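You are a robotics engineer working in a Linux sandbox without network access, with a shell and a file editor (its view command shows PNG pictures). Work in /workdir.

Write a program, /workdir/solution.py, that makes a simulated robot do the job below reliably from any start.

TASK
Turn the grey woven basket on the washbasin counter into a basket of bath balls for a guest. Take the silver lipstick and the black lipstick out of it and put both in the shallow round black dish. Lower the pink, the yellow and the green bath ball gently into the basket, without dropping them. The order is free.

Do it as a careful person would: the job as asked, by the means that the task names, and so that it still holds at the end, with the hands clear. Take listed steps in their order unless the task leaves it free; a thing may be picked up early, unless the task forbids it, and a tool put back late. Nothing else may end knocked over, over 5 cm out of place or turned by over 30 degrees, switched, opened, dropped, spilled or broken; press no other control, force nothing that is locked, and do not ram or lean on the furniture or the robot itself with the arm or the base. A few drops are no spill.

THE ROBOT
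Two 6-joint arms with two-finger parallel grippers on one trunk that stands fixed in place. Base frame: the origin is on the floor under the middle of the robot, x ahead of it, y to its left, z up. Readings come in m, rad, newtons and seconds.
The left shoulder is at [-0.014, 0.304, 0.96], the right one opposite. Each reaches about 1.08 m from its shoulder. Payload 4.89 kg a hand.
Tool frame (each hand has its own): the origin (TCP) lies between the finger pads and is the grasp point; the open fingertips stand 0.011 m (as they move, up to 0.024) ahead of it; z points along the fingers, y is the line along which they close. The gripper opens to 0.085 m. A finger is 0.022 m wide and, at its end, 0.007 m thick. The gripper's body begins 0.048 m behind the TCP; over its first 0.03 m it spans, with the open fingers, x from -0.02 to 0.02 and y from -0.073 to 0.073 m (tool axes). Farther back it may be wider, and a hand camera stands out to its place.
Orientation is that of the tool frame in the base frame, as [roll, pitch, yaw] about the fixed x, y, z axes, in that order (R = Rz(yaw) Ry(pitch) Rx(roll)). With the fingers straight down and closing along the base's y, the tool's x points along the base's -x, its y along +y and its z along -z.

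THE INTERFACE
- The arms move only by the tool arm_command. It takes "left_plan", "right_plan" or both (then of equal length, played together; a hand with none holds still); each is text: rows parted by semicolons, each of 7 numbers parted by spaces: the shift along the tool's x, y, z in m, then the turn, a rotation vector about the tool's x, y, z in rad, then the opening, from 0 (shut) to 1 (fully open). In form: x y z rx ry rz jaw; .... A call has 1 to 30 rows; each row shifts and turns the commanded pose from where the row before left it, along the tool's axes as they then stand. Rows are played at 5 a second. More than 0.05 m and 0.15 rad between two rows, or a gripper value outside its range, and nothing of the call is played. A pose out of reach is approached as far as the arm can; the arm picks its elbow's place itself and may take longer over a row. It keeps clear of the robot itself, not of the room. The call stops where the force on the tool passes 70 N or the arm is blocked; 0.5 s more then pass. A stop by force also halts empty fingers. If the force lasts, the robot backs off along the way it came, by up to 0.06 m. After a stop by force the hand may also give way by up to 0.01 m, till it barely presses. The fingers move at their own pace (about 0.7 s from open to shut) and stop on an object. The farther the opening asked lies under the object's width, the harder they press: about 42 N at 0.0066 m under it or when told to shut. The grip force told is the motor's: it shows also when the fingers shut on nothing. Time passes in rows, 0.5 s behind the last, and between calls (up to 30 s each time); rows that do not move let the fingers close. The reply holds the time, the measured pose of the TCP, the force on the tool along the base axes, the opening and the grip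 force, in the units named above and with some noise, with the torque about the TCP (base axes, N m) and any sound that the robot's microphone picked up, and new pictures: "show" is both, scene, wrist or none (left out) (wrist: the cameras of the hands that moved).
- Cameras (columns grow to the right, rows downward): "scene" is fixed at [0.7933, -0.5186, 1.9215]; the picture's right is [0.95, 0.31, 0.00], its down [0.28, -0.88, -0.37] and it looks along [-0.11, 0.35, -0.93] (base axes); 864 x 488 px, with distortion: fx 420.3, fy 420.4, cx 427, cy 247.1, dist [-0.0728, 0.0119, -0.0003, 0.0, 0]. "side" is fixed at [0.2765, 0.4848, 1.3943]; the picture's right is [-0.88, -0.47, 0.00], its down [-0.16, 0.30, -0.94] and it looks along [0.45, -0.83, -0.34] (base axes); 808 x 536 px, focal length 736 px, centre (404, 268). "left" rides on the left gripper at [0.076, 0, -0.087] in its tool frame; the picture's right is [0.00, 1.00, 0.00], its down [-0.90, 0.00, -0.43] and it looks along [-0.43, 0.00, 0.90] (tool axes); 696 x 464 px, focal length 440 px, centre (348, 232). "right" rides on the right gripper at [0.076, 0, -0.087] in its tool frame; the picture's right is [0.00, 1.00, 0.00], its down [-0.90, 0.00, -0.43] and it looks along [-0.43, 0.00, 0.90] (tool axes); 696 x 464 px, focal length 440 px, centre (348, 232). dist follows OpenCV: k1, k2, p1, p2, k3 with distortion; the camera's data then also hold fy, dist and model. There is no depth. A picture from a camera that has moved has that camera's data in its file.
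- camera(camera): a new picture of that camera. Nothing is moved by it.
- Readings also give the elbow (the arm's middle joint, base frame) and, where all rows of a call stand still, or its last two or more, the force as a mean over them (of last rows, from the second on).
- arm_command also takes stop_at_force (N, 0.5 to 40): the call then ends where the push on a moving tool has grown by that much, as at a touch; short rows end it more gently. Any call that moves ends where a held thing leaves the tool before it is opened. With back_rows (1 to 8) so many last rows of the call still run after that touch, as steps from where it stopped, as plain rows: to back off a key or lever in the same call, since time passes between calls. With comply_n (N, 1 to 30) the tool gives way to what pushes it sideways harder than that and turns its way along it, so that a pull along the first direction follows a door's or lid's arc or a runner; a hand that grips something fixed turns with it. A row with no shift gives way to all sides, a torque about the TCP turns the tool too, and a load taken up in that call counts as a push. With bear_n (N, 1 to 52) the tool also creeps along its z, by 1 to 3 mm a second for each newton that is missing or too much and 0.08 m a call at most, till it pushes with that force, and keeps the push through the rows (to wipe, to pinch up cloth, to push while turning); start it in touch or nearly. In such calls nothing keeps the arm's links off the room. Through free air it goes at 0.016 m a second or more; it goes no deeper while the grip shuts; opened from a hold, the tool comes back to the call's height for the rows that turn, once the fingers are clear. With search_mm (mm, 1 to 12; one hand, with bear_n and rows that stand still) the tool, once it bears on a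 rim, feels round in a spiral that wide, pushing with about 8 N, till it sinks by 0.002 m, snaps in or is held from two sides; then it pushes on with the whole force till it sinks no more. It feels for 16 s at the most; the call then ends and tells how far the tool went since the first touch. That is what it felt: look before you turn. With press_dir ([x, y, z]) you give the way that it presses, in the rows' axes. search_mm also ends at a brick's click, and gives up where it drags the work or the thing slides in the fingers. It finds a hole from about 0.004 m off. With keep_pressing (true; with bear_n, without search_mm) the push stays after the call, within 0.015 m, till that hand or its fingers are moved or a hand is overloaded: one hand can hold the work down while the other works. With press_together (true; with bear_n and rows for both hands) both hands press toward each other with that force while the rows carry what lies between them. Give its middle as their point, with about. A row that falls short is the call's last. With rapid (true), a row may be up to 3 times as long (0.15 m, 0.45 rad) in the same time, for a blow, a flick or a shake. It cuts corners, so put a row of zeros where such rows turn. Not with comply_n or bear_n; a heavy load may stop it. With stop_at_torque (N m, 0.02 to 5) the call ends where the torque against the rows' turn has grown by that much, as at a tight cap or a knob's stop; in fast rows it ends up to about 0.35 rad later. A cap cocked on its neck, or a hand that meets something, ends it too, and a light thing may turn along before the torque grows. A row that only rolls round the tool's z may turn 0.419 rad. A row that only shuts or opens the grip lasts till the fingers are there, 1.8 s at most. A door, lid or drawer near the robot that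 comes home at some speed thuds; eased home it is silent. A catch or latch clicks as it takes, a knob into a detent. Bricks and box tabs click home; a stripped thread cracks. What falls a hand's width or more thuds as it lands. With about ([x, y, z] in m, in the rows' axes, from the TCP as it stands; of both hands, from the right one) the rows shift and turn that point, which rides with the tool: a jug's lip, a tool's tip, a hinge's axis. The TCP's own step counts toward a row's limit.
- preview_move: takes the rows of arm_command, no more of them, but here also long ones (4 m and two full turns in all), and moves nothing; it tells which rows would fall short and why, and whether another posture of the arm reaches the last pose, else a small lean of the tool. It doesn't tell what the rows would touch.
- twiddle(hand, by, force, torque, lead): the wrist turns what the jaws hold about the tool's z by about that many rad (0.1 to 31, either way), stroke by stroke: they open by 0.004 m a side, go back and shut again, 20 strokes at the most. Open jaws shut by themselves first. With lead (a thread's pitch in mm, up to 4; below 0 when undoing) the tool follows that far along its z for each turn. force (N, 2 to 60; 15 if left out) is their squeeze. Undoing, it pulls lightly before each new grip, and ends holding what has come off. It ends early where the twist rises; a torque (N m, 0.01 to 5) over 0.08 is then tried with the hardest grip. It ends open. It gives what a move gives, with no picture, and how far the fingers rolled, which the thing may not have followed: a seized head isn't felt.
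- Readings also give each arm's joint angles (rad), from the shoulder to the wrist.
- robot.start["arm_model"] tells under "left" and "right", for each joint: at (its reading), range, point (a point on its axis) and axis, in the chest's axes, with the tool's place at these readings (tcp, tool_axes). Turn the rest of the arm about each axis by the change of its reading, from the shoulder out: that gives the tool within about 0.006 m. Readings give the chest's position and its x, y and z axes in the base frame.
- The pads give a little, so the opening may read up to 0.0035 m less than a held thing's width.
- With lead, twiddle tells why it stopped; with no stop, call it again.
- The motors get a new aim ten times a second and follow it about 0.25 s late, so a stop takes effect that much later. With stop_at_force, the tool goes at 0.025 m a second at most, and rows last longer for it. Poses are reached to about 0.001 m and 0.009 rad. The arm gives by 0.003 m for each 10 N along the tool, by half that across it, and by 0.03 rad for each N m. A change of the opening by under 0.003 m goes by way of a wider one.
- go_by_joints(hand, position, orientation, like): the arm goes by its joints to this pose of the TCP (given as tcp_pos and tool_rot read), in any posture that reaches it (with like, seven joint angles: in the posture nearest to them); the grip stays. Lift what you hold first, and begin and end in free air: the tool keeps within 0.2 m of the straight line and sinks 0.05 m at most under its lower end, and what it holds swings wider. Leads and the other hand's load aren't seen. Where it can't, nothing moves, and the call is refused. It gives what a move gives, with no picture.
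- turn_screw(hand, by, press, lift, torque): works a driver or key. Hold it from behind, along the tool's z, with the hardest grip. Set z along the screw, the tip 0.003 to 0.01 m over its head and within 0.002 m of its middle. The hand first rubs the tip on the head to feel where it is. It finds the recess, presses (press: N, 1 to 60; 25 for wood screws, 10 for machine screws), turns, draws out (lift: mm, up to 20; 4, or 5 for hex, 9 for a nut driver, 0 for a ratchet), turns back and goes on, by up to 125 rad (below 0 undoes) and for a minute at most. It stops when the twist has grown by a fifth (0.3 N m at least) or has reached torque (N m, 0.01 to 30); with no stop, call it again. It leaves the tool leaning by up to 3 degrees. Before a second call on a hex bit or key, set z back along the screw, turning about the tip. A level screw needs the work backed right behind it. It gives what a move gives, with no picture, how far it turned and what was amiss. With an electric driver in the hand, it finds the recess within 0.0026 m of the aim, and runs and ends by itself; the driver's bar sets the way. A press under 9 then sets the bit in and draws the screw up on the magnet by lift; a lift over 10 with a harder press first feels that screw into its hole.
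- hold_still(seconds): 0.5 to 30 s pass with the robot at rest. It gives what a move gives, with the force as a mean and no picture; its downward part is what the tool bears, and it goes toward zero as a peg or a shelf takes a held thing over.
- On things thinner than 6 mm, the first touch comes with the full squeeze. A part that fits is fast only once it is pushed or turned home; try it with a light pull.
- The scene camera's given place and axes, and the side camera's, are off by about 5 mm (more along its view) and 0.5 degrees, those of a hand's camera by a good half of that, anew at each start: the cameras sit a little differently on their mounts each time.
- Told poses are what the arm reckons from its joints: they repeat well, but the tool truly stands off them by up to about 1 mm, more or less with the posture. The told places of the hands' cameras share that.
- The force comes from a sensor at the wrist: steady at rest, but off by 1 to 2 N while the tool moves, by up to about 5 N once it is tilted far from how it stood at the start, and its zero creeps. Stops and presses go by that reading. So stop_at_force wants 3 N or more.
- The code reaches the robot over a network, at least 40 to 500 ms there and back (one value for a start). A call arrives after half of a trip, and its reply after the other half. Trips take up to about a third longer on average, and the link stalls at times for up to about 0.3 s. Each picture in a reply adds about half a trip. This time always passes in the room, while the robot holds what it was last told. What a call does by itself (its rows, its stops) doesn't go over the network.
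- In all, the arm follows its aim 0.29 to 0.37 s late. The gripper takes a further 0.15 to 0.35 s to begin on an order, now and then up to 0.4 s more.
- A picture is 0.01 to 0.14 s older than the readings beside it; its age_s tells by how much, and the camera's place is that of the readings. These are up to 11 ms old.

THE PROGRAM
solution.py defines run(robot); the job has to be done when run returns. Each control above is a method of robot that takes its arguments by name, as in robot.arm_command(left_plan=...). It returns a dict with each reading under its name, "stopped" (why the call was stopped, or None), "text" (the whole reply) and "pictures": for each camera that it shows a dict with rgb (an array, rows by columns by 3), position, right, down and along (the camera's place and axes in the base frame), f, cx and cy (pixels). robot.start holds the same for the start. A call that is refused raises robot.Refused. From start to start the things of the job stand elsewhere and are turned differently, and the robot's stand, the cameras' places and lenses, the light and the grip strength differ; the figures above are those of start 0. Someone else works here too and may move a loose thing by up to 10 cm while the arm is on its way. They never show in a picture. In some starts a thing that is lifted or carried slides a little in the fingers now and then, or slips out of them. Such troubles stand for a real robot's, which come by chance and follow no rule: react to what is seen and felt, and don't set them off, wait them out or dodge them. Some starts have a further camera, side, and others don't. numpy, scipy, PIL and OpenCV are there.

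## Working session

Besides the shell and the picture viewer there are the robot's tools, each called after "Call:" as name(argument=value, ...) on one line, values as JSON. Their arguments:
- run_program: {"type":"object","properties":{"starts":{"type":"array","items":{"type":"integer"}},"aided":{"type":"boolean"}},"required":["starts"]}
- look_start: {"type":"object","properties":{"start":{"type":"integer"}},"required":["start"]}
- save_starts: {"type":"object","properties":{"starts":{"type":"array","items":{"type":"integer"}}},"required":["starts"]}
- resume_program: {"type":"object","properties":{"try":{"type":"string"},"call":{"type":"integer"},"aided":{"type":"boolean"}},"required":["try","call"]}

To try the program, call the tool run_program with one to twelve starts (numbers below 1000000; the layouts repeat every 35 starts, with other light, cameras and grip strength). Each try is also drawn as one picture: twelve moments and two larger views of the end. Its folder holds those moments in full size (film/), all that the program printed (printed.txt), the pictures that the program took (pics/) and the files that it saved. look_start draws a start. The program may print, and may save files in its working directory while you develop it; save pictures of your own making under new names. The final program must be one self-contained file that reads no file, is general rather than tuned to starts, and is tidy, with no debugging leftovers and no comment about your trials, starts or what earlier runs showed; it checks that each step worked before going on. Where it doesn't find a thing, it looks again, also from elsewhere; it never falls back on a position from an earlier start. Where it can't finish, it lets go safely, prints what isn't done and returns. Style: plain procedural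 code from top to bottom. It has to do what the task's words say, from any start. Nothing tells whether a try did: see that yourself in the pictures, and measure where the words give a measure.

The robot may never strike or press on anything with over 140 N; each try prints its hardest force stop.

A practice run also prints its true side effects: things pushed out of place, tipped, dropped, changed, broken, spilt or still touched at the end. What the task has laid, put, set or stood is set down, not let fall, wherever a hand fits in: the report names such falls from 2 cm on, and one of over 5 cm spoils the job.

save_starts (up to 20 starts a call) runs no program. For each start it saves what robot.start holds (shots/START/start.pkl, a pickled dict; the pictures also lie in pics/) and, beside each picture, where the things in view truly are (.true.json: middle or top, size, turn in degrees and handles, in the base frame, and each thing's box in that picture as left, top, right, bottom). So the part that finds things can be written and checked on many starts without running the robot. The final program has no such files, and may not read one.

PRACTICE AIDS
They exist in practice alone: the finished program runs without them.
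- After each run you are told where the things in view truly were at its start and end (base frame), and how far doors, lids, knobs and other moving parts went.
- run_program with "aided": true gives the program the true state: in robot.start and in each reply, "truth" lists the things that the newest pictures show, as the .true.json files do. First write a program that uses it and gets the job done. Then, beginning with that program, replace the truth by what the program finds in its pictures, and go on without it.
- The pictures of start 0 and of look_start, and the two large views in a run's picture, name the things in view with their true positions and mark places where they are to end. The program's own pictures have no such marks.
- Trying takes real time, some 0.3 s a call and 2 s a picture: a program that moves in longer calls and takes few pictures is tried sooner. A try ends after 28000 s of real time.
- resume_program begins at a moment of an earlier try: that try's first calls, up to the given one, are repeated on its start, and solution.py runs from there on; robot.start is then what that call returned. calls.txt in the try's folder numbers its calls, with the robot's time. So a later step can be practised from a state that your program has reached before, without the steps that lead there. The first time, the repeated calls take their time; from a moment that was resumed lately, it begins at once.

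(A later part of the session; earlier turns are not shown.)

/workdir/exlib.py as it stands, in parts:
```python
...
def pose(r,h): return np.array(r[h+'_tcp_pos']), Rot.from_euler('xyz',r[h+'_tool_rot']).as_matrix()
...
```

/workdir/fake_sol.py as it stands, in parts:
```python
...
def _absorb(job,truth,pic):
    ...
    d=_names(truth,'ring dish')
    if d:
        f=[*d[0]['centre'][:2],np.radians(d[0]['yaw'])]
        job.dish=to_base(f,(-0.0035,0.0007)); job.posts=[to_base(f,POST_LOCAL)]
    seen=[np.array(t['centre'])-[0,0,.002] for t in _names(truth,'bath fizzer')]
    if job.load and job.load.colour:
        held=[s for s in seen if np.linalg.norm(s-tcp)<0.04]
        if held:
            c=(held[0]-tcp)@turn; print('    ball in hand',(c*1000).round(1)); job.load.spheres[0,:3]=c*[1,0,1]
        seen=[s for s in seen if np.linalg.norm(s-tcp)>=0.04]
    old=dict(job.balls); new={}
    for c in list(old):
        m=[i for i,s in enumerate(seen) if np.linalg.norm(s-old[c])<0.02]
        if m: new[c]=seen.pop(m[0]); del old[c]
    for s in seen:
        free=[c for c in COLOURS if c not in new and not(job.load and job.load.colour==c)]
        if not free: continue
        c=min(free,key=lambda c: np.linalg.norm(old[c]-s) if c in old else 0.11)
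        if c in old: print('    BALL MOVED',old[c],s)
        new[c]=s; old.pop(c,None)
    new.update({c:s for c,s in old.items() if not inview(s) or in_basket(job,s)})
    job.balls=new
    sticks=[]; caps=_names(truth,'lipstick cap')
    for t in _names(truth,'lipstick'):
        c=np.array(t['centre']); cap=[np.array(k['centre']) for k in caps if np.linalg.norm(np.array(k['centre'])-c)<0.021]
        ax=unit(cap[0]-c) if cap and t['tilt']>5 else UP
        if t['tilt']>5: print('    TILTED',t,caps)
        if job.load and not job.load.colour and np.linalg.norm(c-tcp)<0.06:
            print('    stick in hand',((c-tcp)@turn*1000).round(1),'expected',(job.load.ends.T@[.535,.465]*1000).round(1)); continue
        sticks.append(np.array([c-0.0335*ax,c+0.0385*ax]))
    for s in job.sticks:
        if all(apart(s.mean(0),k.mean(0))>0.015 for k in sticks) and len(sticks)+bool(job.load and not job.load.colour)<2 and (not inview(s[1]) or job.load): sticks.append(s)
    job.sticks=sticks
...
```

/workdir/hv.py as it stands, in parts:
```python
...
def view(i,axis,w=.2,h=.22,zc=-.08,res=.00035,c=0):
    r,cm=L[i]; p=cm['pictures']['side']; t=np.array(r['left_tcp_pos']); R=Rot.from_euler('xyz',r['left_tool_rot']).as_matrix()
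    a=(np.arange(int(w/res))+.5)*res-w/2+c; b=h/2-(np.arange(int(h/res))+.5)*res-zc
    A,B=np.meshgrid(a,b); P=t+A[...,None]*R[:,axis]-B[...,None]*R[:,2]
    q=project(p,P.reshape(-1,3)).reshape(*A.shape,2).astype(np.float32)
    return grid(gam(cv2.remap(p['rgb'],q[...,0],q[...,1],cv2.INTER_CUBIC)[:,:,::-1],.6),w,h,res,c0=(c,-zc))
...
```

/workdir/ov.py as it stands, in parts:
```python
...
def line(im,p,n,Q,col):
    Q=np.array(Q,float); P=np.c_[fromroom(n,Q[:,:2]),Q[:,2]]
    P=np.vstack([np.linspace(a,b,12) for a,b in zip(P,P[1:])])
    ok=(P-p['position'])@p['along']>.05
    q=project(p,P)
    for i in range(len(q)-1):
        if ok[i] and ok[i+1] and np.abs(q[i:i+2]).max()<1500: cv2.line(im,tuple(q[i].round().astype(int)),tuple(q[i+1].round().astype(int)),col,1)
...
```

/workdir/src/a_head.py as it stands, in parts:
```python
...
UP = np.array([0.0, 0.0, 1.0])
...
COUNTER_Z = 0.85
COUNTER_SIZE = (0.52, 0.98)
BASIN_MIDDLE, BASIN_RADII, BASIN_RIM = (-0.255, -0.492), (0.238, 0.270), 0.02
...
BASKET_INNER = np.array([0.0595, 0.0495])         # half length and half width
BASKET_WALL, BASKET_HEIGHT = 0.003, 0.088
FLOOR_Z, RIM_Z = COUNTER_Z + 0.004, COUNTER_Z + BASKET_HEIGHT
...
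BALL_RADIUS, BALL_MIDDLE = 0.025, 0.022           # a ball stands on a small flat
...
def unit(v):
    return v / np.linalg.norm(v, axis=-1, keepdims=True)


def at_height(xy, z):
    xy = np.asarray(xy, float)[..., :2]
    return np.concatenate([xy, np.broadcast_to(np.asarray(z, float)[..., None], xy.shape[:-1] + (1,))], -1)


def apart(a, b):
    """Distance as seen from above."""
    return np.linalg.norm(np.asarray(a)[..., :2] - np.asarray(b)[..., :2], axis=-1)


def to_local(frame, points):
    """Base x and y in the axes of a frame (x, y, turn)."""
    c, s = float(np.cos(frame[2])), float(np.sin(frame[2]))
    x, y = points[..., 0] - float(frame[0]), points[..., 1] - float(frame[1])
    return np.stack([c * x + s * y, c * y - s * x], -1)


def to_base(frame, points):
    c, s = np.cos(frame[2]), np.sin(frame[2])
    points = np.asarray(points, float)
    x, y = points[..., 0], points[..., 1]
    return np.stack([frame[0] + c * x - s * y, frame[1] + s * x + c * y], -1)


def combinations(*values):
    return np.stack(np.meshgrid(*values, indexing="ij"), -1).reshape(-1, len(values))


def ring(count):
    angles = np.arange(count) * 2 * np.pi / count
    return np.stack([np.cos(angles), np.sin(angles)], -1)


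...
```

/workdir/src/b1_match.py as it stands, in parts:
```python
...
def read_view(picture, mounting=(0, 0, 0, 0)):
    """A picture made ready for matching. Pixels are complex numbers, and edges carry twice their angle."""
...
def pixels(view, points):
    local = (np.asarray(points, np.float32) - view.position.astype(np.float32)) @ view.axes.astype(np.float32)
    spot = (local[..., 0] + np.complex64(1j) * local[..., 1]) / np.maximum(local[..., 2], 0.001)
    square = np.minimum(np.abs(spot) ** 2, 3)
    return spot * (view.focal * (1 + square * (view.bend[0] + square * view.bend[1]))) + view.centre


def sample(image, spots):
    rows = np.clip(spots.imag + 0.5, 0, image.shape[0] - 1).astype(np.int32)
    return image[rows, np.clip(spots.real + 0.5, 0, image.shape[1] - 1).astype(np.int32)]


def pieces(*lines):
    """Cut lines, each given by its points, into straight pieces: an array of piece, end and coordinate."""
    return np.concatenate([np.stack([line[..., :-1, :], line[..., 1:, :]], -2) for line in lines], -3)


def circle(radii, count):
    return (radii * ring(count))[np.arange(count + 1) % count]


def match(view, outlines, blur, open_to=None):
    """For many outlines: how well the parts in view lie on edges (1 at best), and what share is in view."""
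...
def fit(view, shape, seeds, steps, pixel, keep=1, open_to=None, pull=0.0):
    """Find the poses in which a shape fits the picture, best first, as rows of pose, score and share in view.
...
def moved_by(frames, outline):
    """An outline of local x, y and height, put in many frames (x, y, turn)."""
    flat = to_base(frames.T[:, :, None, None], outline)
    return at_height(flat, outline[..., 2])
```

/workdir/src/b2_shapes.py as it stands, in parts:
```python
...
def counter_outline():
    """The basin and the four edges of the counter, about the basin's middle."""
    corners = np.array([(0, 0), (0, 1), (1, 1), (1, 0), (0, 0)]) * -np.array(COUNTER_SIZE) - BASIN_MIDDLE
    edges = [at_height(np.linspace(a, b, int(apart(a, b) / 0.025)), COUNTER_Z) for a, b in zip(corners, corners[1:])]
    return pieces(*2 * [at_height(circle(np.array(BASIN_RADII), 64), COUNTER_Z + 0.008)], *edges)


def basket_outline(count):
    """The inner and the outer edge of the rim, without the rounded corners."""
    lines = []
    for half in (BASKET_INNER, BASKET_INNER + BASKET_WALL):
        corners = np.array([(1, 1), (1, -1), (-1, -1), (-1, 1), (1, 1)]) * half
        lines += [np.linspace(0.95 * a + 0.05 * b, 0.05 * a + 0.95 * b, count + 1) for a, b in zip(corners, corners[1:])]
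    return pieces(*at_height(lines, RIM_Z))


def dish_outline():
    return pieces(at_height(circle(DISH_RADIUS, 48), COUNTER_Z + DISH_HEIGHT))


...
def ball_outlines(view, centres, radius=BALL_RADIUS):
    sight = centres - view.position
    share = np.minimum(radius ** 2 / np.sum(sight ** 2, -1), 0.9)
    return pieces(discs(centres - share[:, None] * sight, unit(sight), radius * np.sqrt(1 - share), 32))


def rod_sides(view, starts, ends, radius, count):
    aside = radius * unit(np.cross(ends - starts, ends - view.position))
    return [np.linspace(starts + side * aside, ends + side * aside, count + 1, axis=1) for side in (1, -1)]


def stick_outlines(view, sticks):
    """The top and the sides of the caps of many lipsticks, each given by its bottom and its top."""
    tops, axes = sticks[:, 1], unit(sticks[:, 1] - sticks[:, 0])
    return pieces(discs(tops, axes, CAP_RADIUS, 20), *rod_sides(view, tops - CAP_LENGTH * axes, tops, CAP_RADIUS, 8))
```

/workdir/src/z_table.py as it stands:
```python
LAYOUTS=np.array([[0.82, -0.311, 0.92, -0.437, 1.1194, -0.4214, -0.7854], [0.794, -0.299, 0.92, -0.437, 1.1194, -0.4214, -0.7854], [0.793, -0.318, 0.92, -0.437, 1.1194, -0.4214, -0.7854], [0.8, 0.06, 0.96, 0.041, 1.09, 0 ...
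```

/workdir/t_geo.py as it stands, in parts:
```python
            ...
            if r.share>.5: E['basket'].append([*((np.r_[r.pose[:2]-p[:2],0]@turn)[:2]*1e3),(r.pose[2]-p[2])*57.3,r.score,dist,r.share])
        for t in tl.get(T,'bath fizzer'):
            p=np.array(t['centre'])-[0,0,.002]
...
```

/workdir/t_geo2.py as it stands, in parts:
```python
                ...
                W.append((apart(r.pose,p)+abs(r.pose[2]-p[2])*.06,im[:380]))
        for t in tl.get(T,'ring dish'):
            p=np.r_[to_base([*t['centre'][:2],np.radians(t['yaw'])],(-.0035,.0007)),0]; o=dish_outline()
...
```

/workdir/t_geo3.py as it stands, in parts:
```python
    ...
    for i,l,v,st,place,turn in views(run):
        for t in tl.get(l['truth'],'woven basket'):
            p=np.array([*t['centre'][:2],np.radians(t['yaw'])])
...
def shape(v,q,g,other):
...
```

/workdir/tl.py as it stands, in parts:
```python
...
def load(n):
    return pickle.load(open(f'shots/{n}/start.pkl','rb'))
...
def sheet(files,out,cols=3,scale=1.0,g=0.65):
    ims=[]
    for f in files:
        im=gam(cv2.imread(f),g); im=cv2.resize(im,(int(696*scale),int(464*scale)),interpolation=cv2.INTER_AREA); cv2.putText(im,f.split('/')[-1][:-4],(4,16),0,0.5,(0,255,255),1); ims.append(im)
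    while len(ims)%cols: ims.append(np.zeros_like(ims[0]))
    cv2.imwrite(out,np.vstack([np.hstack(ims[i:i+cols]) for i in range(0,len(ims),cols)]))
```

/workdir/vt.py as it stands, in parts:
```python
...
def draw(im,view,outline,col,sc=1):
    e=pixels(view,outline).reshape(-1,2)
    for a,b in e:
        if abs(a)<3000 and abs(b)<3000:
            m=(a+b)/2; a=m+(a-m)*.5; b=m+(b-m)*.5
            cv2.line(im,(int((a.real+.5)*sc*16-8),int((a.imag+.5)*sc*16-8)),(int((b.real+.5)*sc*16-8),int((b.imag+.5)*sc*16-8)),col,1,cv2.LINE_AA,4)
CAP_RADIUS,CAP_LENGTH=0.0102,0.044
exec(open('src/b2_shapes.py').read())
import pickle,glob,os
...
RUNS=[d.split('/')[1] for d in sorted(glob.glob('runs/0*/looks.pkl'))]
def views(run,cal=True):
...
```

```bash
cd /workdir; python3 - <<'EOF'
s=open('src/b2_shapes.py').read()
a=s.index('def basket_outline'); b=s.index('def dish_outline')
s=s[:a]+'''def rim_outline(margin, count):
    """A rectangle round the basket's opening, without the rounded corners."""
    corners = np.array([(1, 1), (-1, 1), (-1, -1), (1, -1), (1, 1)]) * (BASKET_INNER + margin)
    sides = [np.linspace(0.94 * a + 0.06 * b, 0.06 * a + 0.94 * b, count + 1) for a, b in zip(corners, corners[1:])]
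    return pieces(*at_height(sides, RIM_Z))


def basket_outlines(view, frames):
    """The rim's inner edge, and of each side the edge that stands out against what lies behind it."""
    inner = moved_by(frames, rim_outline(0, 12))
    outward = unit(np.cross(inner[..., 1:, :] - inner[..., :1, :], UP))
    far = np.sum((view.position - inner[..., :1, :]) * outward, -1, keepdims=True) < 0
    return np.concatenate([inner, inner + BASKET_WALL * far * outward], 1)


'''+s[b:]
open('src/b2_shapes.py','w').write(s)
EOF
sed -i 's/^BASKET_WALL, BASKET_HEIGHT = 0.003, 0.088/BASKET_WALL, BASKET_HEIGHT = 0.0037, 0.088/' src/a_head.py
cat >> vt.py <<'EOF'
def ground_spots(job, view, z, spacing):
    rows, columns = np.nonzero(view.seen[::spacing, ::spacing])
    spots = (spacing * (columns + 1j * rows) - view.centre) / view.focal
    rays = unit(np.c_[spots.real, spots.imag, np.ones(len(spots))] @ view.axes.T)
    rays = rays[rays[:, 2] < -0.5]
    places = view.position + rays * (z - view.position[2]) / rays[:, 2:]
    local = to_local(job.counter, places)
    return places[np.all((local < 0) & (local > np.negative(COUNTER_SIZE)), -1)]
def past_basket(job, view, points):
    if job.basket is None: return np.ones(points.shape[:-1],bool)
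    share = np.maximum((RIM_Z - points[..., 2:]) / (view.position[2] - points[..., 2:]), 0)
    inside = [np.all(np.abs(to_local(job.basket, points + part * share * (view.position - points))) < BASKET_INNER + BASKET_WALL / 2, -1) for part in (0, 0.5, 1)]
    return (inside[0] == inside[1]) & (inside[0] == inside[2])
def chroma(c): return np.stack([c[...,0]-c[...,1],c[...,1]-c[...,2]],-1)
EOF
cat > t_fp.py <<'EOF'
from vt import *
part=int(sys.argv[1]); OUT=[]
for run in RUNS[part::2]:
    n=int(run.split('start')[1]); white=None; t0=time.time()
    for i,l,v,st,place,turn in views(run):
        T=l['truth']; st.counter=LAYOUTS[n%35,4:]
        tb=tl.get(T,'woven basket')
        if tb: st.basket=np.array([*tb[0]['centre'][:2],np.radians(tb[0]['yaw'])])
        op=lambda p: past_basket(st,v,p)
        g=ground_spots(st,v,COUNTER_Z,8); g=g[op(g)]; c=sample(v.colour,pixels(v,g))
        if white is None: white=np.median(c,0)
        OUT.append(dict(kind='white',run=run,i=i,col=np.median(c,0),n=len(g)))
        def size(z): return (v.position[2]-z)/max(-v.axes[2,2],.5)/v.focal
        def add(kind,rs,truths,cols,tol):
            for r,c in zip(rs,cols):
                d=min([apart(r.pose,t) for t in truths]+[9]); OUT.append(dict(kind=kind,run=run,i=i,pose=r.pose,score=r.score,share=r.share,d=d,ok=d<tol,col=c,white=white,h=v.position[2]))
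        # basket
        s=size(RIM_Z); sp=ground_spots(st,v,RIM_Z,10); o=rim_outline(BASKET_WALL/2,5)
        if len(sp):
            seeds=np.c_[np.repeat(sp[:,:2],30,0),np.tile(np.arange(30)*np.pi/30,len(sp))]
            rs=fit(v,lambda q:moved_by(q,o),seeds,[5*s,5*s,.05],8,keep=4)
            rs=[fit(v,lambda q:basket_outlines(v,q),r.pose+combinations([-.003,0,.003],[-.003,0,.003],[0]),[.001,.001,.015],.001/s,keep=9)[0] for r in rs]
            cols=[]
            for r in rs:
                q=pixels(v,moved_by(r.pose[None],rim_outline(-.004,8))[0].mean(1)); cols.append(sample(v.colour,q)[sample(v.seen,q)>0])
            add('basket',rs,[st.basket],cols,.008)
        s=size(.872); sp=ground_spots(st,v,.872,5)
        if len(sp):
            o=dish_outline(); rs=fit(v,lambda q:moved_by(q,o),sp*[1,1,0],[5*s,5*s,0],5,keep=4,open_to=op); cols=[]
            for r in rs:
                P=at_height(r.pose[:2]+.045*ring(32),.872); q=pixels(v,P); cols.append(sample(v.colour,q)[(sample(v.seen,q)>0)&op(P)])
            add('dish',rs,[t['centre'] for t in tl.get(T,'ring dish')]+([st.dish] if st.dish is not None else []),cols,.012)
            rs=fit(v,lambda q:ball_outlines(v,q),sp+[0,0,.002],[5*s,5*s,.002],5,keep=8,open_to=op,pull=.002); cols=[]
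            for r in rs:
                P=np.vstack([ball_outlines(v,r.pose[None],k*BALL_RADIUS)[0,:,0] for k in (.3,.55,.8)]); q=pixels(v,P); cols.append(sample(v.colour,q)[(sample(v.seen,q)>0)&op(P)])
            add('ball',rs,[t['centre'] for t in tl.get(T,'bath fizzer')]+list(st.balls.values()),cols,.01)
        s=size(.926); sp=ground_spots(st,v,.926,4)
        if len(sp):
            sh=lambda q:stick_outlines(v,q[:,None]-[[0,0,.072],[0,0,0]])
            rs=fit(v,sh,sp,[4*s,4*s,0],4,keep=8,open_to=op); cols=[]
            for r in rs:
                P=np.vstack([at_height(r.pose[:2]+.011*ring(24),z) for z in np.arange(.858,.885,.002)]); q=pixels(v,P); cols.append(sample(v.colour,q)[(sample(v.seen,q)>0)&op(P)])
            add('stick',rs,[t['centre'] for t in tl.get(T,'lipstick')+tl.get(T,'lipstick cap') if t['centre'][2]<.91]+[k[0] for k in st.sticks],cols,.008)
        for kind,name,f in (('basket','woven basket',lambda c:moved_by(st.basket[None],rim_outline(0,8))),('dish','ring dish',lambda c:moved_by(np.r_[c[:2],0][None],dish_outline())),('ball','bath fizzer',lambda c:ball_outlines(v,c[None])),('stick','lipstick',lambda c:stick_outlines(v,(c+np.array([[0,0,-.0335],[0,0,.0385]]))[None]))):
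            for t in tl.get(T,name):
                c=np.array(t['centre'])
                if c[2]<.9 or kind=='dish': OUT.append(dict(kind='true '+kind,run=run,i=i,pose=c,share=match(v,f(c),1,None if kind=='basket' else op)[1][0],h=v.position[2],slope=unit(c-v.position)[2]))
    print(run,time.time()-t0,flush=True)
pickle.dump(OUT,open(f'/tmp/fp{part}.pkl','wb'))
EOF
export OMP_NUM_THREADS=1; (python3 t_fp.py 0 > /tmp/g0.txt &  python3 t_fp.py 1; wait; cat /tmp/g0.txt)
cat > t_fp2.py <<'EOF'
from vt import *
import matplotlib; matplotlib.use('Agg'); import matplotlib.pyplot as plt
O=pickle.load(open('/tmp/fp0.pkl','rb'))+pickle.load(open('/tmp/fp1.pkl','rb'))
fig,A=plt.subplots(4,3,figsize=(16,16))
for row,k in zip(A,('basket','dish','ball','stick')):
    R=[o for o in O if o['kind']==k and len(o['col'])>5]
    for ok,c in ((False,'r'),(True,'g')):
        Q=[o for o in R if o['ok']==ok]
        row[0].scatter([o['share'] for o in Q],[o['score'] for o in Q],c=c,s=6)
        Q=[o for o in Q if o['share']>.4 and o['score']>.25]
        if k=='stick':
            gold=[np.mean(((o['col']-o['white'])@[1,0,-1]>.5)) for o in Q]
            row[1].scatter(gold,[o['score'] for o in Q],c=c,s=6); row[2].scatter([np.percentile((o['col']-o['white'])@[1,0,-1],95) for o in Q],[o['score'] for o in Q],c=c,s=6); continue
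        ch=np.array([chroma(np.median(o['col']-o['white'],0)) for o in Q]).reshape(-1,2)
        row[1].scatter(ch[:,0],ch[:,1],c=c,s=6)
        row[2].scatter([np.median(o['col']-o['white']) for o in Q],[o['score'] for o in Q],c=c,s=6)
    row[0].set_title(k+' share/score'); row[1].set_title('chroma'); row[2].set_title('lum/score')
plt.tight_layout(); plt.savefig('v/p.png',dpi=90)
for k in ('basket','dish','ball','stick'):
    miss=[(o['run'],o['i'],round(o['share'],2),round(o['slope'],2)) for o in O if o['kind']=='true '+k and o['share']>.6 and not any(p['kind']==k and p['run']==o['run'] and p['i']==o['i'] and apart(p['pose'],o['pose'])<.012 for p in O)]
    print(k,sum(o['kind']=='true '+k and o['share']>.6 for o in O),len(miss),miss[:12])
for run in RUNS:
    W=np.array([chroma(o['col']) for o in O if o['kind']=='white' and o['run']==run and o['n']>200]); print(run,W[0].round(2),W.mean(0).round(2),W.std(0).round(2))
EOF
python3 t_fp2.py
```

```text
009_start1 22.7943913936615
009_start5 25.251229763031006
009_start9 28.05511713027954
010_start12 24.177248239517212
010_start21 25.29375123977661
010_start3 31.732701301574707
010_start7 23.168017864227295
009_start0 26.67972493171692
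009_start2 34.64396524429321
009_start6 26.292462587356567
010_start10 36.528335094451904
010_start13 30.48455047607422
010_start23 21.560633659362793
010_start31 29.930086851119995Traceback (most recent call last):
  File "/workdir/t_fp2.py", line 2, in <module>
    import matplotlib; matplotlib.use('Agg'); import matplotlib.pyplot as plt
    ^^^^^^^^^^^^^^^^^
ModuleNotFoundError: No module named 'matplotlib'
```

```bash
cd /workdir; cat > pl.py <<'EOF'
import numpy as np, cv2
def scatter(groups,title='',W=460,H=360):
    im=np.full((H,W,3),255,np.uint8); P=np.vstack([np.reshape(g,(-1,2)) for g,_ in groups]); lo,hi=P.min(0),P.max(0)+1e-9
    f=lambda p:(int(40+(p[0]-lo[0])/(hi[0]-lo[0])*(W-50)),int(H-25-(p[1]-lo[1])/(hi[1]-lo[1])*(H-45)))
    for a in (0,1):
        st=10**np.floor(np.log10((hi[a]-lo[a])/2)); st*=1 if (hi[a]-lo[a])/st<10 else 2
        for t in np.arange(np.ceil(lo[a]/st),hi[a]/st)*st:
            p=lo.copy(); p[a]=t; q=hi.copy(); q[a]=t; cv2.line(im,f(p),f(q),(225,225,225)); x,y=f(p)
            cv2.putText(im,'%g'%round(t,4),(x-10,y+15) if a==0 else (2,y+4),0,.36,(0,0,0),1)
    for g,c in groups:
        for p in np.reshape(g,(-1,2)): cv2.circle(im,f(p),2,c,-1)
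    cv2.putText(im,title,(45,13),0,.5,(0,0,0),1); return im
EOF
python3 - <<'EOF'
s=open('t_fp2.py').read()
a=s.index('import matplotlib'); b=s.index("for k in ('basket','dish','ball','stick'):\n    miss")
s=s[:a]+'''import pl
O=pickle.load(open('/tmp/fp0.pkl','rb'))+pickle.load(open('/tmp/fp1.pkl','rb'))
ims=[]
for k in ('basket','dish','ball','stick'):
    R=[o for o in O if o['kind']==k and len(o['col'])>5]; G=[o for o in R if o['share']>.4 and o['score']>.25]
    def plot(Q,f,t): ims.append(pl.scatter([([f(o) for o in Q if o['ok']==ok],c) for ok,c in((False,(255,0,0)),(True,(0,150,0)))],k+' '+t))
    plot(R,lambda o:(o['share'],o['score']),'share/score')
    if k=='stick':
        plot(G,lambda o:(np.mean((o['col']-o['white'])@[1,0,-1]>.5),o['score']),'gold frac/score')
        plot(G,lambda o:(np.percentile((o['col']-o['white'])@[1,0,-1],95),o['score']),'gold95/score')
    else:
        plot(G,lambda o:chroma(np.median(o['col']-o['white'],0)),'chroma'); plot(G,lambda o:(np.median(o['col']-o['white']),o['score']),'lum/score')
lk.sheet(ims,'v/p.png',3)
'''+s[b:]
open('t_fp2.py','w').write(s)
EOF
python3 t_fp2.py
```

```text
basket 222 17 [('009_start0', 8, np.float64(0.7), np.float64(-0.94)), ('009_start2', 10, np.float64(0.64), np.float64(-0.93)), ('009_start6', 8, np.float64(0.64), np.float64(-0.94)), ('010_start10', 30, np.float64(0.62), np.float64(-0.9)), ('010_start13', 14, np.float64(0.64), np.float64(-0.94)), ('010_start23', 10, np.float64(0.64), np.float64(-0.93)), ('010_start31', 7, np.float64(0.63), np.float64(-0.88)), ('010_start31', 16, np.float64(0.66), np.float64(-0.96)), ('009_start1', 8, np.float64(0.64), np.float64(-0.94)), ('009_start5', 8, np.float64(0.7), np.float64(-0.93)), ('009_start9', 9, np.float64(0.67), np.float64(-0.94)), ('010_start12', 10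, np.float64(0.64), np.float64(-0.93))]
dish 122 0 []
ball 481 2 [('009_start5', 1, np.float64(0.79), np.float64(-0.67)), ('010_start3', 25, np.float64(1.0), np.float64(-0.89))]
stick 272 4 [('009_start2', 0, np.float64(1.0), np.float64(-1.0)), ('009_start5', 24, np.float64(1.0), np.float64(-0.81)), ('009_start9', 0, np.float64(1.0), np.float64(-0.99)), ('010_start3', 18, np.float64(0.96), np.float64(-0.55))]
009_start0 [0.14 0.26] [0.14 0.28] [0.01 0.03]
009_start1 [0.15 0.25] [0.15 0.26] [0.01 0.02]
009_start2 [0.13 0.24] [0.14 0.26] [0.02 0.03]
009_start5 [0.13 0.26] [0.15 0.27] [0.02 0.03]
009_start6 [0.12 0.26] [0.12 0.25] [0.01 0.02]
009_start9 [0.14 0.22] [0.14 0.23] [0.03 0.03]
010_start10 [0.15 0.25] [0.16 0.24] [0.04 0.06]
010_start12 [0.08 0.23] [0.09 0.22] [0.03 0.04]
010_start13 [0.21 0.27] [0.17 0.24] [0.02 0.02]
010_start21 [0.15 0.19] [0.15 0.2 ] [0.03 0.05]
010_start23 [0.14 0.25] [0.14 0.23] [0.02 0.03]
010_start3 [0.12 0.2 ] [0.11 0.18] [0.04 0.06]
010_start31 [0.12 0.24] [0.13 0.25] [0.03 0.04]
010_start7 [0.15 0.23] [0.14 0.24] [0.02 0.03]
```

View /workdir/v/p.png

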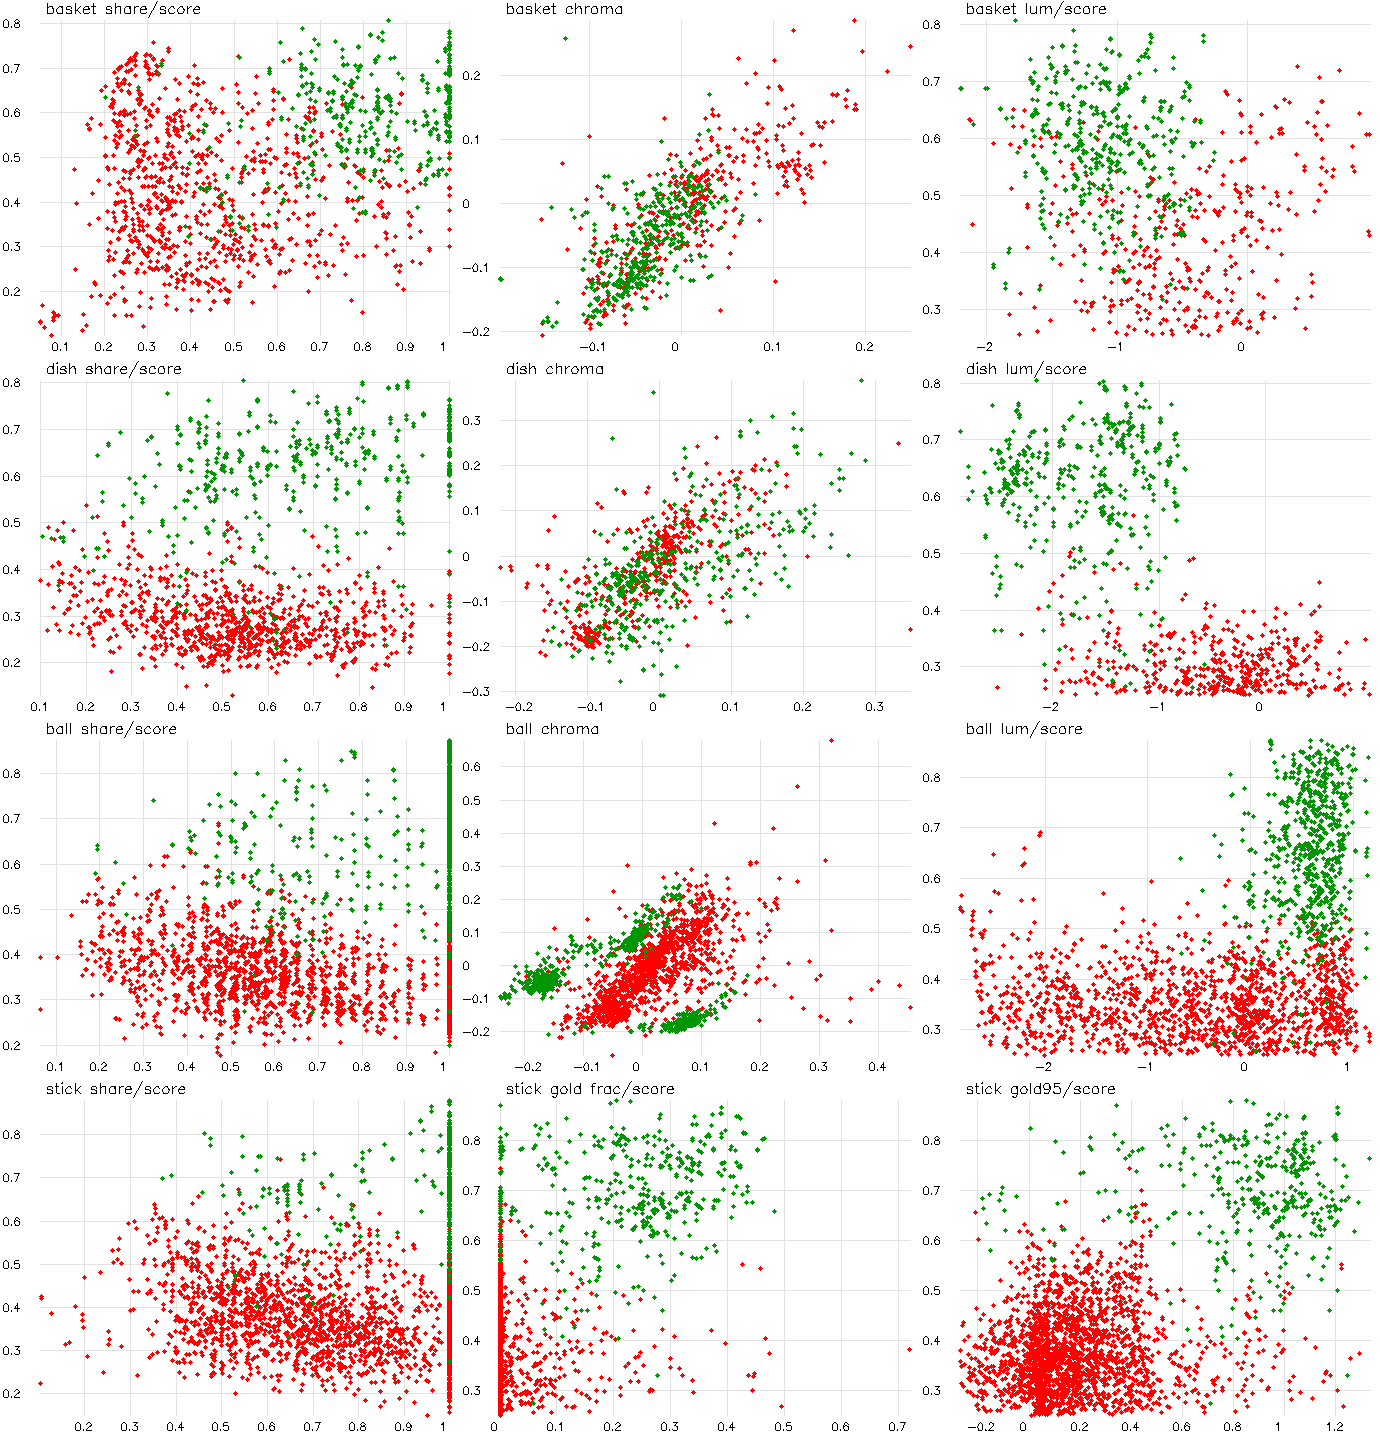

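```bash
cd /workdir; cat > t_cnt.py <<'EOF'
from vt import *
np.set_printoptions(precision=2,suppress=True,linewidth=170)
def centre_frame(f): return np.r_[to_base(f,BASIN_MIDDLE),f[2]]
def find_counter(view):
    outline=counter_outline(); basin=outline[:64:2]
    pixel=view.focal/(view.position[2]-COUNTER_Z)
    seeds=combinations(np.arange(0.1,1.5,.012),np.arange(-1.4,1.2,.012),np.arange(6)*np.pi/6)
    seeds=seeds[sample(view.seen,.7*(pixels(view,at_height(seeds,COUNTER_Z))-view.centre)+view.centre)>0]
    basins=fit(view,lambda q:moved_by(q,basin),seeds,[.012,.012,.3],.012*pixel,keep=8)
    seeds=np.vstack([np.c_[np.tile(b.pose[:2],(90,1)),np.arctan2(b.pose[1],b.pose[0])+np.radians(np.arange(-90,90,2))] for b in basins])
    return fit(view,lambda q:moved_by(q,outline),seeds,[.008,.008,.02],.008*pixel,keep=10)
part=int(sys.argv[1]); ims=[]
for n in range(part,35,2):
    t=time.time(); p=tl.load(n)['pictures']['scene']; v=read_view(p); R=find_counter(v); r=R[0]; tr=centre_frame(LAYOUTS[n,4:])
    other=max([q.score for q in R if apart(q.pose,r.pose)>.03 or abs(q.pose[2]-r.pose[2])>.06]+[0])
    print(n,(to_local(tr,r.pose)*1e3).round(1),'%.1f'%(((r.pose[2]-tr[2])*57.3+180)%360-180),'score %.2f share %.2f next %.2f'%(r.score,r.share,other),'%.1fs'%(time.time()-t))
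    im=tl.gam(p['rgb'],.7).copy(); draw(im,v,moved_by(r.pose[None],counter_outline()),(0,255,0)); ims.append(cv2.resize(im,None,fx=.55,fy=.55,interpolation=cv2.INTER_AREA))
lk.sheet(ims,f'v/p{part}.png',3)
EOF
export OMP_NUM_THREADS=1; (python3 t_cnt.py 0 > /tmp/g0.txt &  python3 t_cnt.py 1; wait; cat /tmp/g0.txt)
```

```text
1 [-12.9 -11.5] -0.5 score 0.63 share 0.57 next 0.40 1.1s
3 [-0.8  8. ] -0.0 score 0.60 share 0.36 next 0.45 1.0s
5 [ 5.4 -2.4] -0.0 score 0.74 share 1.00 next 0.56 1.2s
7 [-4.  3.] 0.2 score 0.68 share 1.00 next 0.55 0.9s
9 [-2.2 11.2] 0.4 score 0.72 share 0.87 next 0.52 1.0s
11 [-0.3 -9.2] 2.0 score 0.58 share 0.92 next 0.38 0.9s
13 [ 60.5 -58. ] 0.4 score 0.77 share 0.96 next 0.58 1.2s
15 [ 6.2 -3. ] 0.5 score 0.76 share 1.00 next 0.53 1.2s
17 [-12.5   1.6] -1.0 score 0.61 share 0.95 next 0.56 0.9s
19 [15.8  0.2] -0.3 score 0.64 share 0.92 next 0.46 1.0s
21 [-0.5 -4. ] -0.2 score 0.72 share 1.00 next 0.44 1.1s
23 [-7.5 -0.9] -0.5 score 0.63 share 1.00 next 0.39 0.9s
25 [  4.8 -15. ] 0.0 score 0.67 share 0.98 next 0.52 0.9s
27 [ 42.5 -11.3] -0.1 score 0.52 share 0.91 next 0.48 0.9s
29 [ 9.4 14.3] 0.0 score 0.70 share 0.71 next 0.53 1.0s
31 [ 2.5 -8.2] -0.3 score 0.64 share 0.44 next 0.40 0.8s
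33 [-8.  17.3] -0.8 score 0.67 share 0.59 next 0.44 1.0s
0 [ 2.2 14.5] 0.1 score 0.72 share 0.67 next 0.55 1.2s
2 [-2.2  7.3] 1.2 score 0.72 share 0.69 next 0.53 1.0s
4 [-13.9   6.9] 0.4 score 0.72 share 0.64 next 0.50 1.0s
6 [-6.3  5.3] -0.2 score 0.69 share 0.52 next 0.42 0.8s
8 [  0.9 -12.5] -0.4 score 0.70 share 0.99 next 0.39 1.2s
10 [-13.8   0.3] 0.2 score 0.77 share 0.98 next 0.57 1.1s
12 [-2.8 -7.7] 0.2 score 0.71 share 0.53 next 0.52 1.0s
14 [-0.8 -7.9] -0.3 score 0.74 share 0.78 next 0.47 1.1s
16 [17.9  4.1] 0.4 score 0.72 share 0.90 next 0.50 1.0s
18 [-5.8  6.9] 0.4 score 0.62 share 1.00 next 0.49 1.1s
20 [-1.2 12.9] 0.1 score 0.64 share 1.00 next 0.52 1.2s
22 [0.6 4.8] -0.1 score 0.76 share 1.00 next 0.54 1.2s
24 [-3.1  5.3] -0.1 score 0.63 share 1.00 next 0.54 1.2s
26 [6.9 0.2] 0.0 score 0.67 share 0.48 next 0.51 1.0s
28 [-11.8   1. ] -0.5 score 0.61 share 0.56 next 0.48 0.9s
30 [-3.7 -6.9] 0.0 score 0.71 share 1.00 next 0.56 1.1s
32 [0.8 8.2] 0.1 score 0.56 share 0.91 next 0.47 0.9s
34 [-1.3 12.5] 0.4 score 0.64 share 0.93 next 0.49 0.7s
```

View /workdir/v/p1.png

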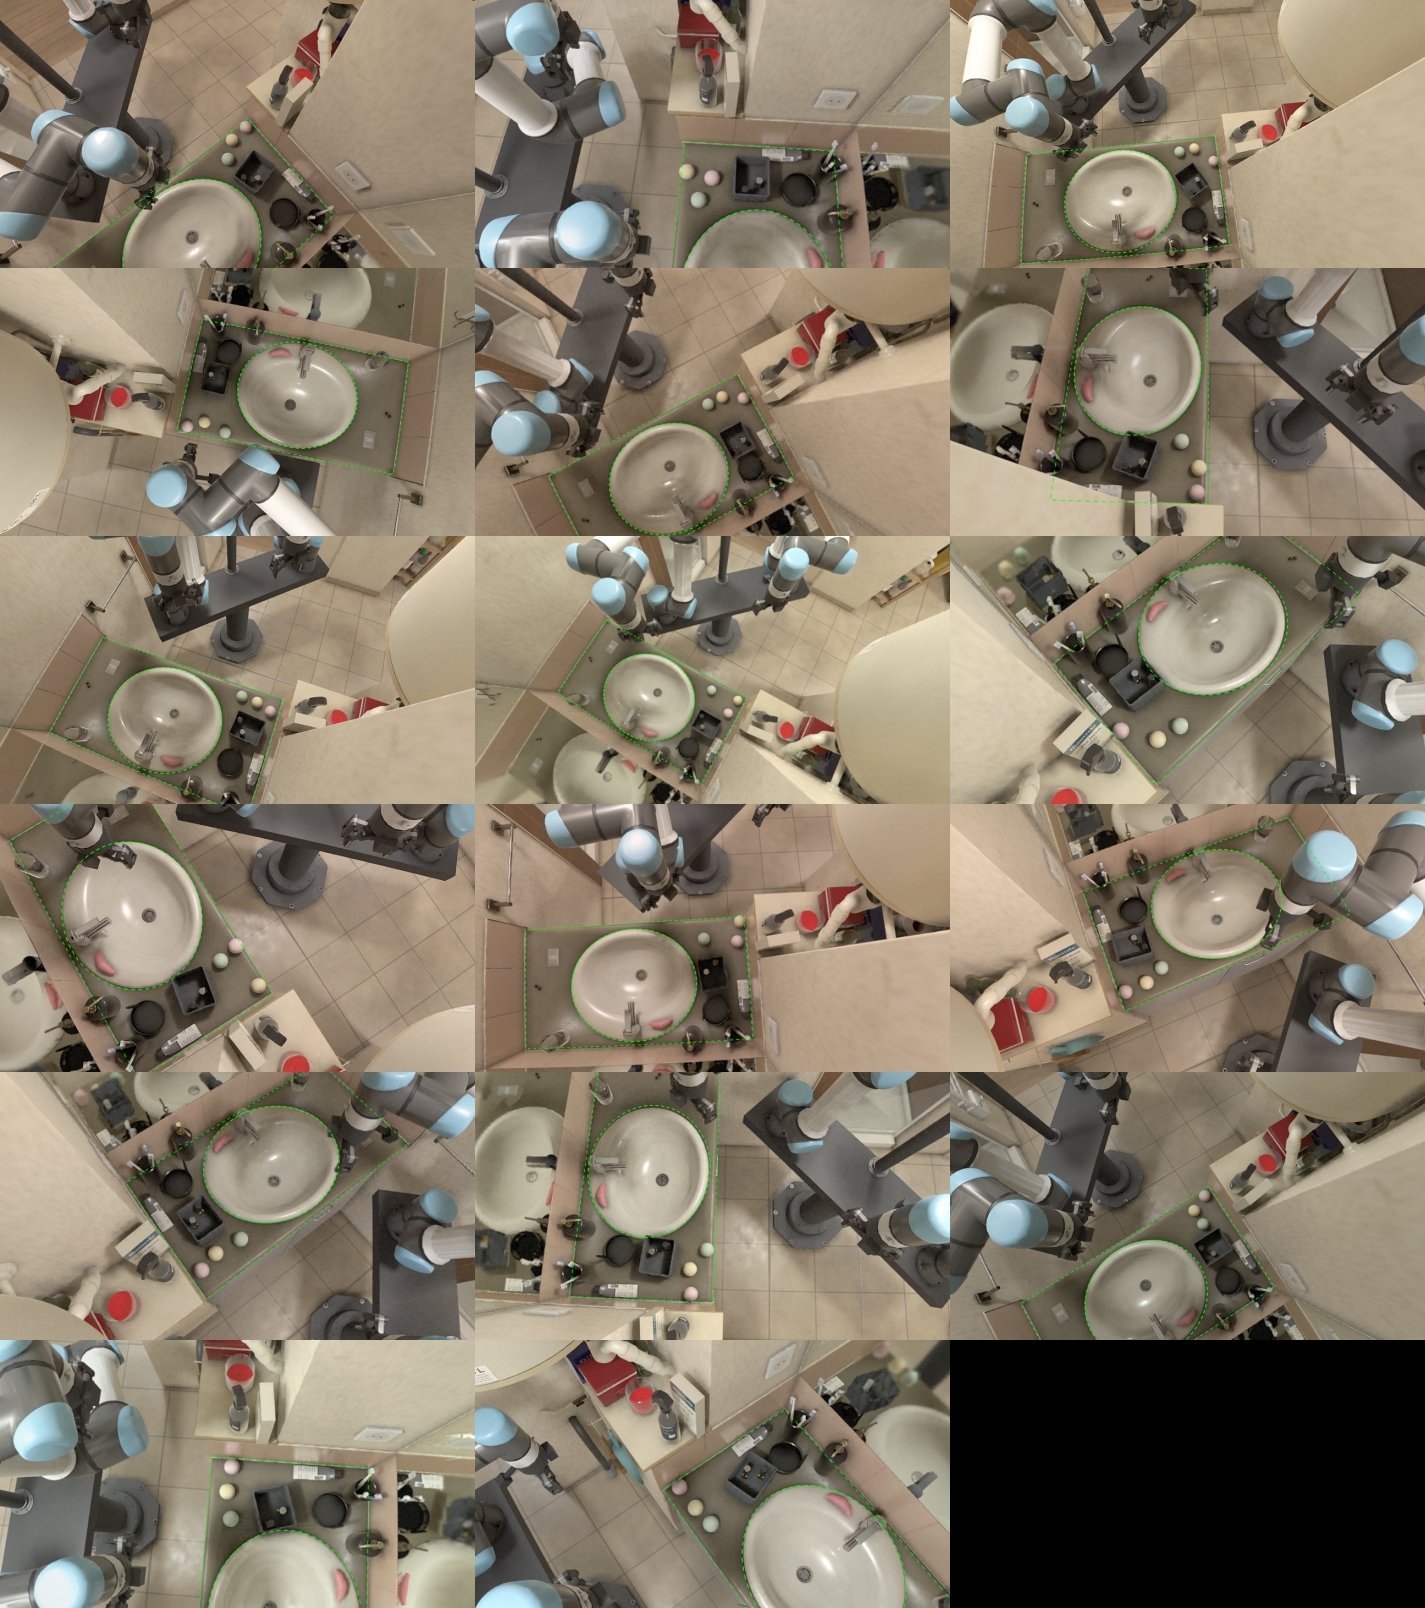

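```bash
cd /workdir; python3 - <<'EOF'
import numpy as np
exec(open('src/z_table.py').read())
LAYOUTS[13,4:6]=(1.1194,-0.4934); LAYOUTS[27,4:6]=(1.1554,-0.4574)
open('src/z_table.py','w').write('\n\nLAYOUTS=np.array(%s)\n'%LAYOUTS.tolist())
EOF
for r in runs/009* runs/010*; do echo $r $(grep -h -E "in hand|MOVED|TILTED" $r/printed.txt | sed 's/stick in hand/S/;s/ball in hand/B/;s/expected.*//' | tr -s ' ' | tr '\n' ' ' | cut -c1-330); done
cat > t_post.py <<'EOF'
from vt import *
np.set_printoptions(precision=2,suppress=True,linewidth=170)
D=[]
for run in RUNS[::2]:
    for i,l,v,st,place,turn in views(run):
        for t in tl.get(l['truth'],'ring dish'):
            f=[*t['centre'][:2],np.radians(t['yaw'])]; p=np.r_[to_base(f,(-.0035,.0007)),0]; o=dish_outline(); op=lambda p,st=st,v=v:past_basket(st,v,p)
            r=fit(v,lambda q:moved_by(q,o),p,[.002,.002,0],4,open_to=op)[0]
            if r.share>.6 and r.score>.5: v.colour=None; D.append((v,r.pose,f[2],op,to_local(f,r.pose)))
print(len(D),np.mean([d[4] for d in D],0)*1e3)
for z in (.018,.02,.022,.024):
    print(z,np.array([np.mean([fit(v,lambda q:moved_by(q,pieces(at_height(circle(r,48),COUNTER_Z+z))),p,[.001,.001,0],2,open_to=op)[0].score for v,p,a,op,_ in D[::3]]) for r in np.arange(.050,.058,.001)]))
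G=combinations(np.radians(np.arange(-10,11,1)),np.arange(.050,.062,.001),np.arange(.002,.0065,.0005)); tot=np.zeros(len(G))
for v,p,a,op,_ in D:
    xy=p[:2]+G[:,1:2]*np.c_[np.cos(a+G[:,0]),np.sin(a+G[:,0])]
    s,sh=match(v,pieces(*rod_sides(v,at_height(xy,.875),at_height(xy,.97),G[:,2:3],12)),1.6,op); tot+=s
for k in np.argsort(-tot)[:8]: print(G[k]*[57.3,1e3,1e3],tot[k]/len(D))
EOF
export OMP_NUM_THREADS=1; python3 t_post.py
```

```text
runs/009_start0 S [ 8.7 -0.4 39.2] S [ 9.9 0.2 45.1] B [ 0. -0. 18.] B [ 0.1 0.3 19.9] B [ 0.5 -2.6 16.9]
runs/009_start1 S [ 9. -0.4 40.2] S [ 9.6 -0.8 44.2] B [ 0. -0. 17.] BALL MOVED [ 0.794 -0.299 0.876] [ 0.77 -0.308 0.876] B [-0.9 -0.4 17.7] B [-4.4 -2.3 18.9] B [-3.4 -2.5 16.8] B [-3. -2.9 16.8]
runs/009_start2 S [ 8.6 1. 39.3] S [ 9.9 0.2 45.1] BALL MOVED [ 0.66 -0.252 0.872] [ 0.719 -0.192 0.872] B [-1. 1. 19.] B [ 1.2 -0.4 18. ] B [ 1. -0. 17.4] B [ 0.2 -0.4 16.7] B [ 1.2 0.1 17.4] B [ 0.9 -1.3 16.9] B [-0.6 -0.6 16.2]
runs/009_start5 S [ 8.4 -1.2 40.4] S [12.7 -0.5 42.8] B [ 1.3 -1.6 18. ] BALL MOVED [ 0.838 -0.345 0.876] [ 0.856 -0.366 0.876] BALL MOVED [ 0.704 -0.271 0.872] [ 0.753 -0.219 0.872] B [ 0.9 0.8 18.1] B [ 0.7 -0.9 18.6]
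runs/009_start6 S [ 8.4 -0.4 38.3] S [13.6 -0.5 44.6] B [ 0. -0. 17.] BALL MOVED [ 0.801 -0.267 0.876] [ 0.797 -0.241 0.876] B [ 0.6 -1.1 17.2] B [-1.7 -1.5 16.9] B [-3.4 0.7 16.8] B [-1.6 0.1 16.4] B [-4.4 0.7 17.5] B [-1.5 -0.9 17.2]
runs/009_start9 S [ 8.9 1. 40.2] S [ 9. 0.3 45.4] S [ 9. -0.8 45.5] B [-1. 0.2 19. ] B [ 0.5 1.6 18.4] B [-2.4 -1.6 17. ]
runs/010_start10 S [12.2 0.4 36.6] S [12.6 0.5 36.9] S [-0. -1. 41.] S [-0. 0. 40.2] S [13.4 0.2 36.1] S [13.6 0.3 35.6] B [ 0. 0.3 17.9] BALL MOVED [ 0.85 -0.09 0.876] [ 0.87 -0.118 0.876] B [ 0.4 0.5 17.9] B [ 0.6 -1.4 18.9] B [-0.6 -0.8 19.4] B [ 0.4 -0.3 19.1]
runs/010_start12 S [ 9.2 -0.9 39. ] S [ 9.6 -0.1 38.6] S [13.6 -1. 43.5] S [13.2 -0.5 43.7] B [-0.1 -0.1 17.1] BALL MOVED [ 0.813 -0.308 0.876] [ 0.777 -0.311 0.876] B [-1. 0.4 18.1] B [ 0.1 -0.1 19.5]
runs/010_start13 S [-0.6 0. 41.1] S [-0.6 -0.6 40.5] S [-0.5 0.3 40.8] S [ 0.4 -0. 40.6] B [ 0.7 -0. 18.5] BALL MOVED [ 0.802 -0.344 0.876] [ 0.837 -0.339 0.876] B [-1.4 -1.1 17.4]
runs/010_start21 S [ 8. 0.2 38.4] S [ 8. 0.2 38.5] S [10.2 -0.8 44.2] S [10.2 -0.7 43.7] B [ 0.9 -0.3 17.7] BALL MOVED [ 0.596 -0.545 0.876] [ 0.607 -0.577 0.876] B [-0.2 -0.2 17.8] B [-0.8 -0.1 19.2]
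runs/010_start23 S [-0.7 -0.2 40. ] S [-0.6 -0.1 40.2] S [-0.2 -1.5 42.4] S [-0.7 -1.5 40.4] B [ 0.1 -1. 17.4] BALL MOVED [ 0.808 -0.276 0.876] [ 0.799 -0.311 0.876] B [-0.2 0.6 18.1] B [-2.4 -0.8 19.3]
runs/010_start3 S [15. -0.5 35.6] S [14.1 -0.5 35.8] S [-8.4 -0. 39.2] S [-8.7 -0.2 39.8] S [-20.4 -0.1 38.7] S [-21.1 -0.2 38.3] B [ 0.6 -0.7 19.6] BALL MOVED [0.804 0.067 0.876] [0.777 0.029 0.876] B [ 0.3 -1. 18.6] B [ 0.7 0.4 21.5]
runs/010_start31 S [14.3 -0.3 37.2] S [14.1 -0.1 36.6] S [ 0.7 0.4 40. ] S [ 0.9 0.2 40.3] S [-24.8 0.1 38.7] S [-24.2 0.4 38.3] BALL MOVED [ 0.648 -0.006 0.872] [ 0.615 -0.082 0.872] B [-0.5 -0.8 17.7] BALL MOVED [0.785 0.044 0.876] [0.808 0.009 0.876] B [-0.1 0.4 18. ] B [-1. -0.6 18.4]
runs/010_start7 S [ 8.7 0.5 38.5] S [ 7.3 0.3 38.6] S [ 9.3 -0.4 44.3] S [ 9.8 -0.4 43.9] B [-0.6 -0.3 17.8] BALL MOVED [ 0.416 -0.818 0.876] [ 0.437 -0.789 0.876] B [-0.5 1.5 18.3] B [ 0.2 -0.8 17.4]
68 [-0.65  1.83]
0.018 [0.31 0.35 0.39 0.44 0.54 0.6  0.6  0.6 ]
0.02 [0.32 0.36 0.41 0.5  0.61 0.64 0.62 0.6 ]
0.022 [0.3  0.38 0.46 0.56 0.67 0.63 0.63 0.58]
0.024 [0.29 0.39 0.5  0.63 0.65 0.63 0.6  0.59]
[10.  52.   4.5] 0.3267997740648997
[10. 52.  4.] 0.31825950413359666
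[10.  53.   4.5] 0.31599100460152857
[10. 52.  5.] 0.31067506650563764
[ 9.  52.   4.5] 0.3095514392829838
[10. 53.  4.] 0.30567716855573795
[10. 53.  5.] 0.3039538664127434
[ 9. 52.  4.] 0.30256355144857877
```

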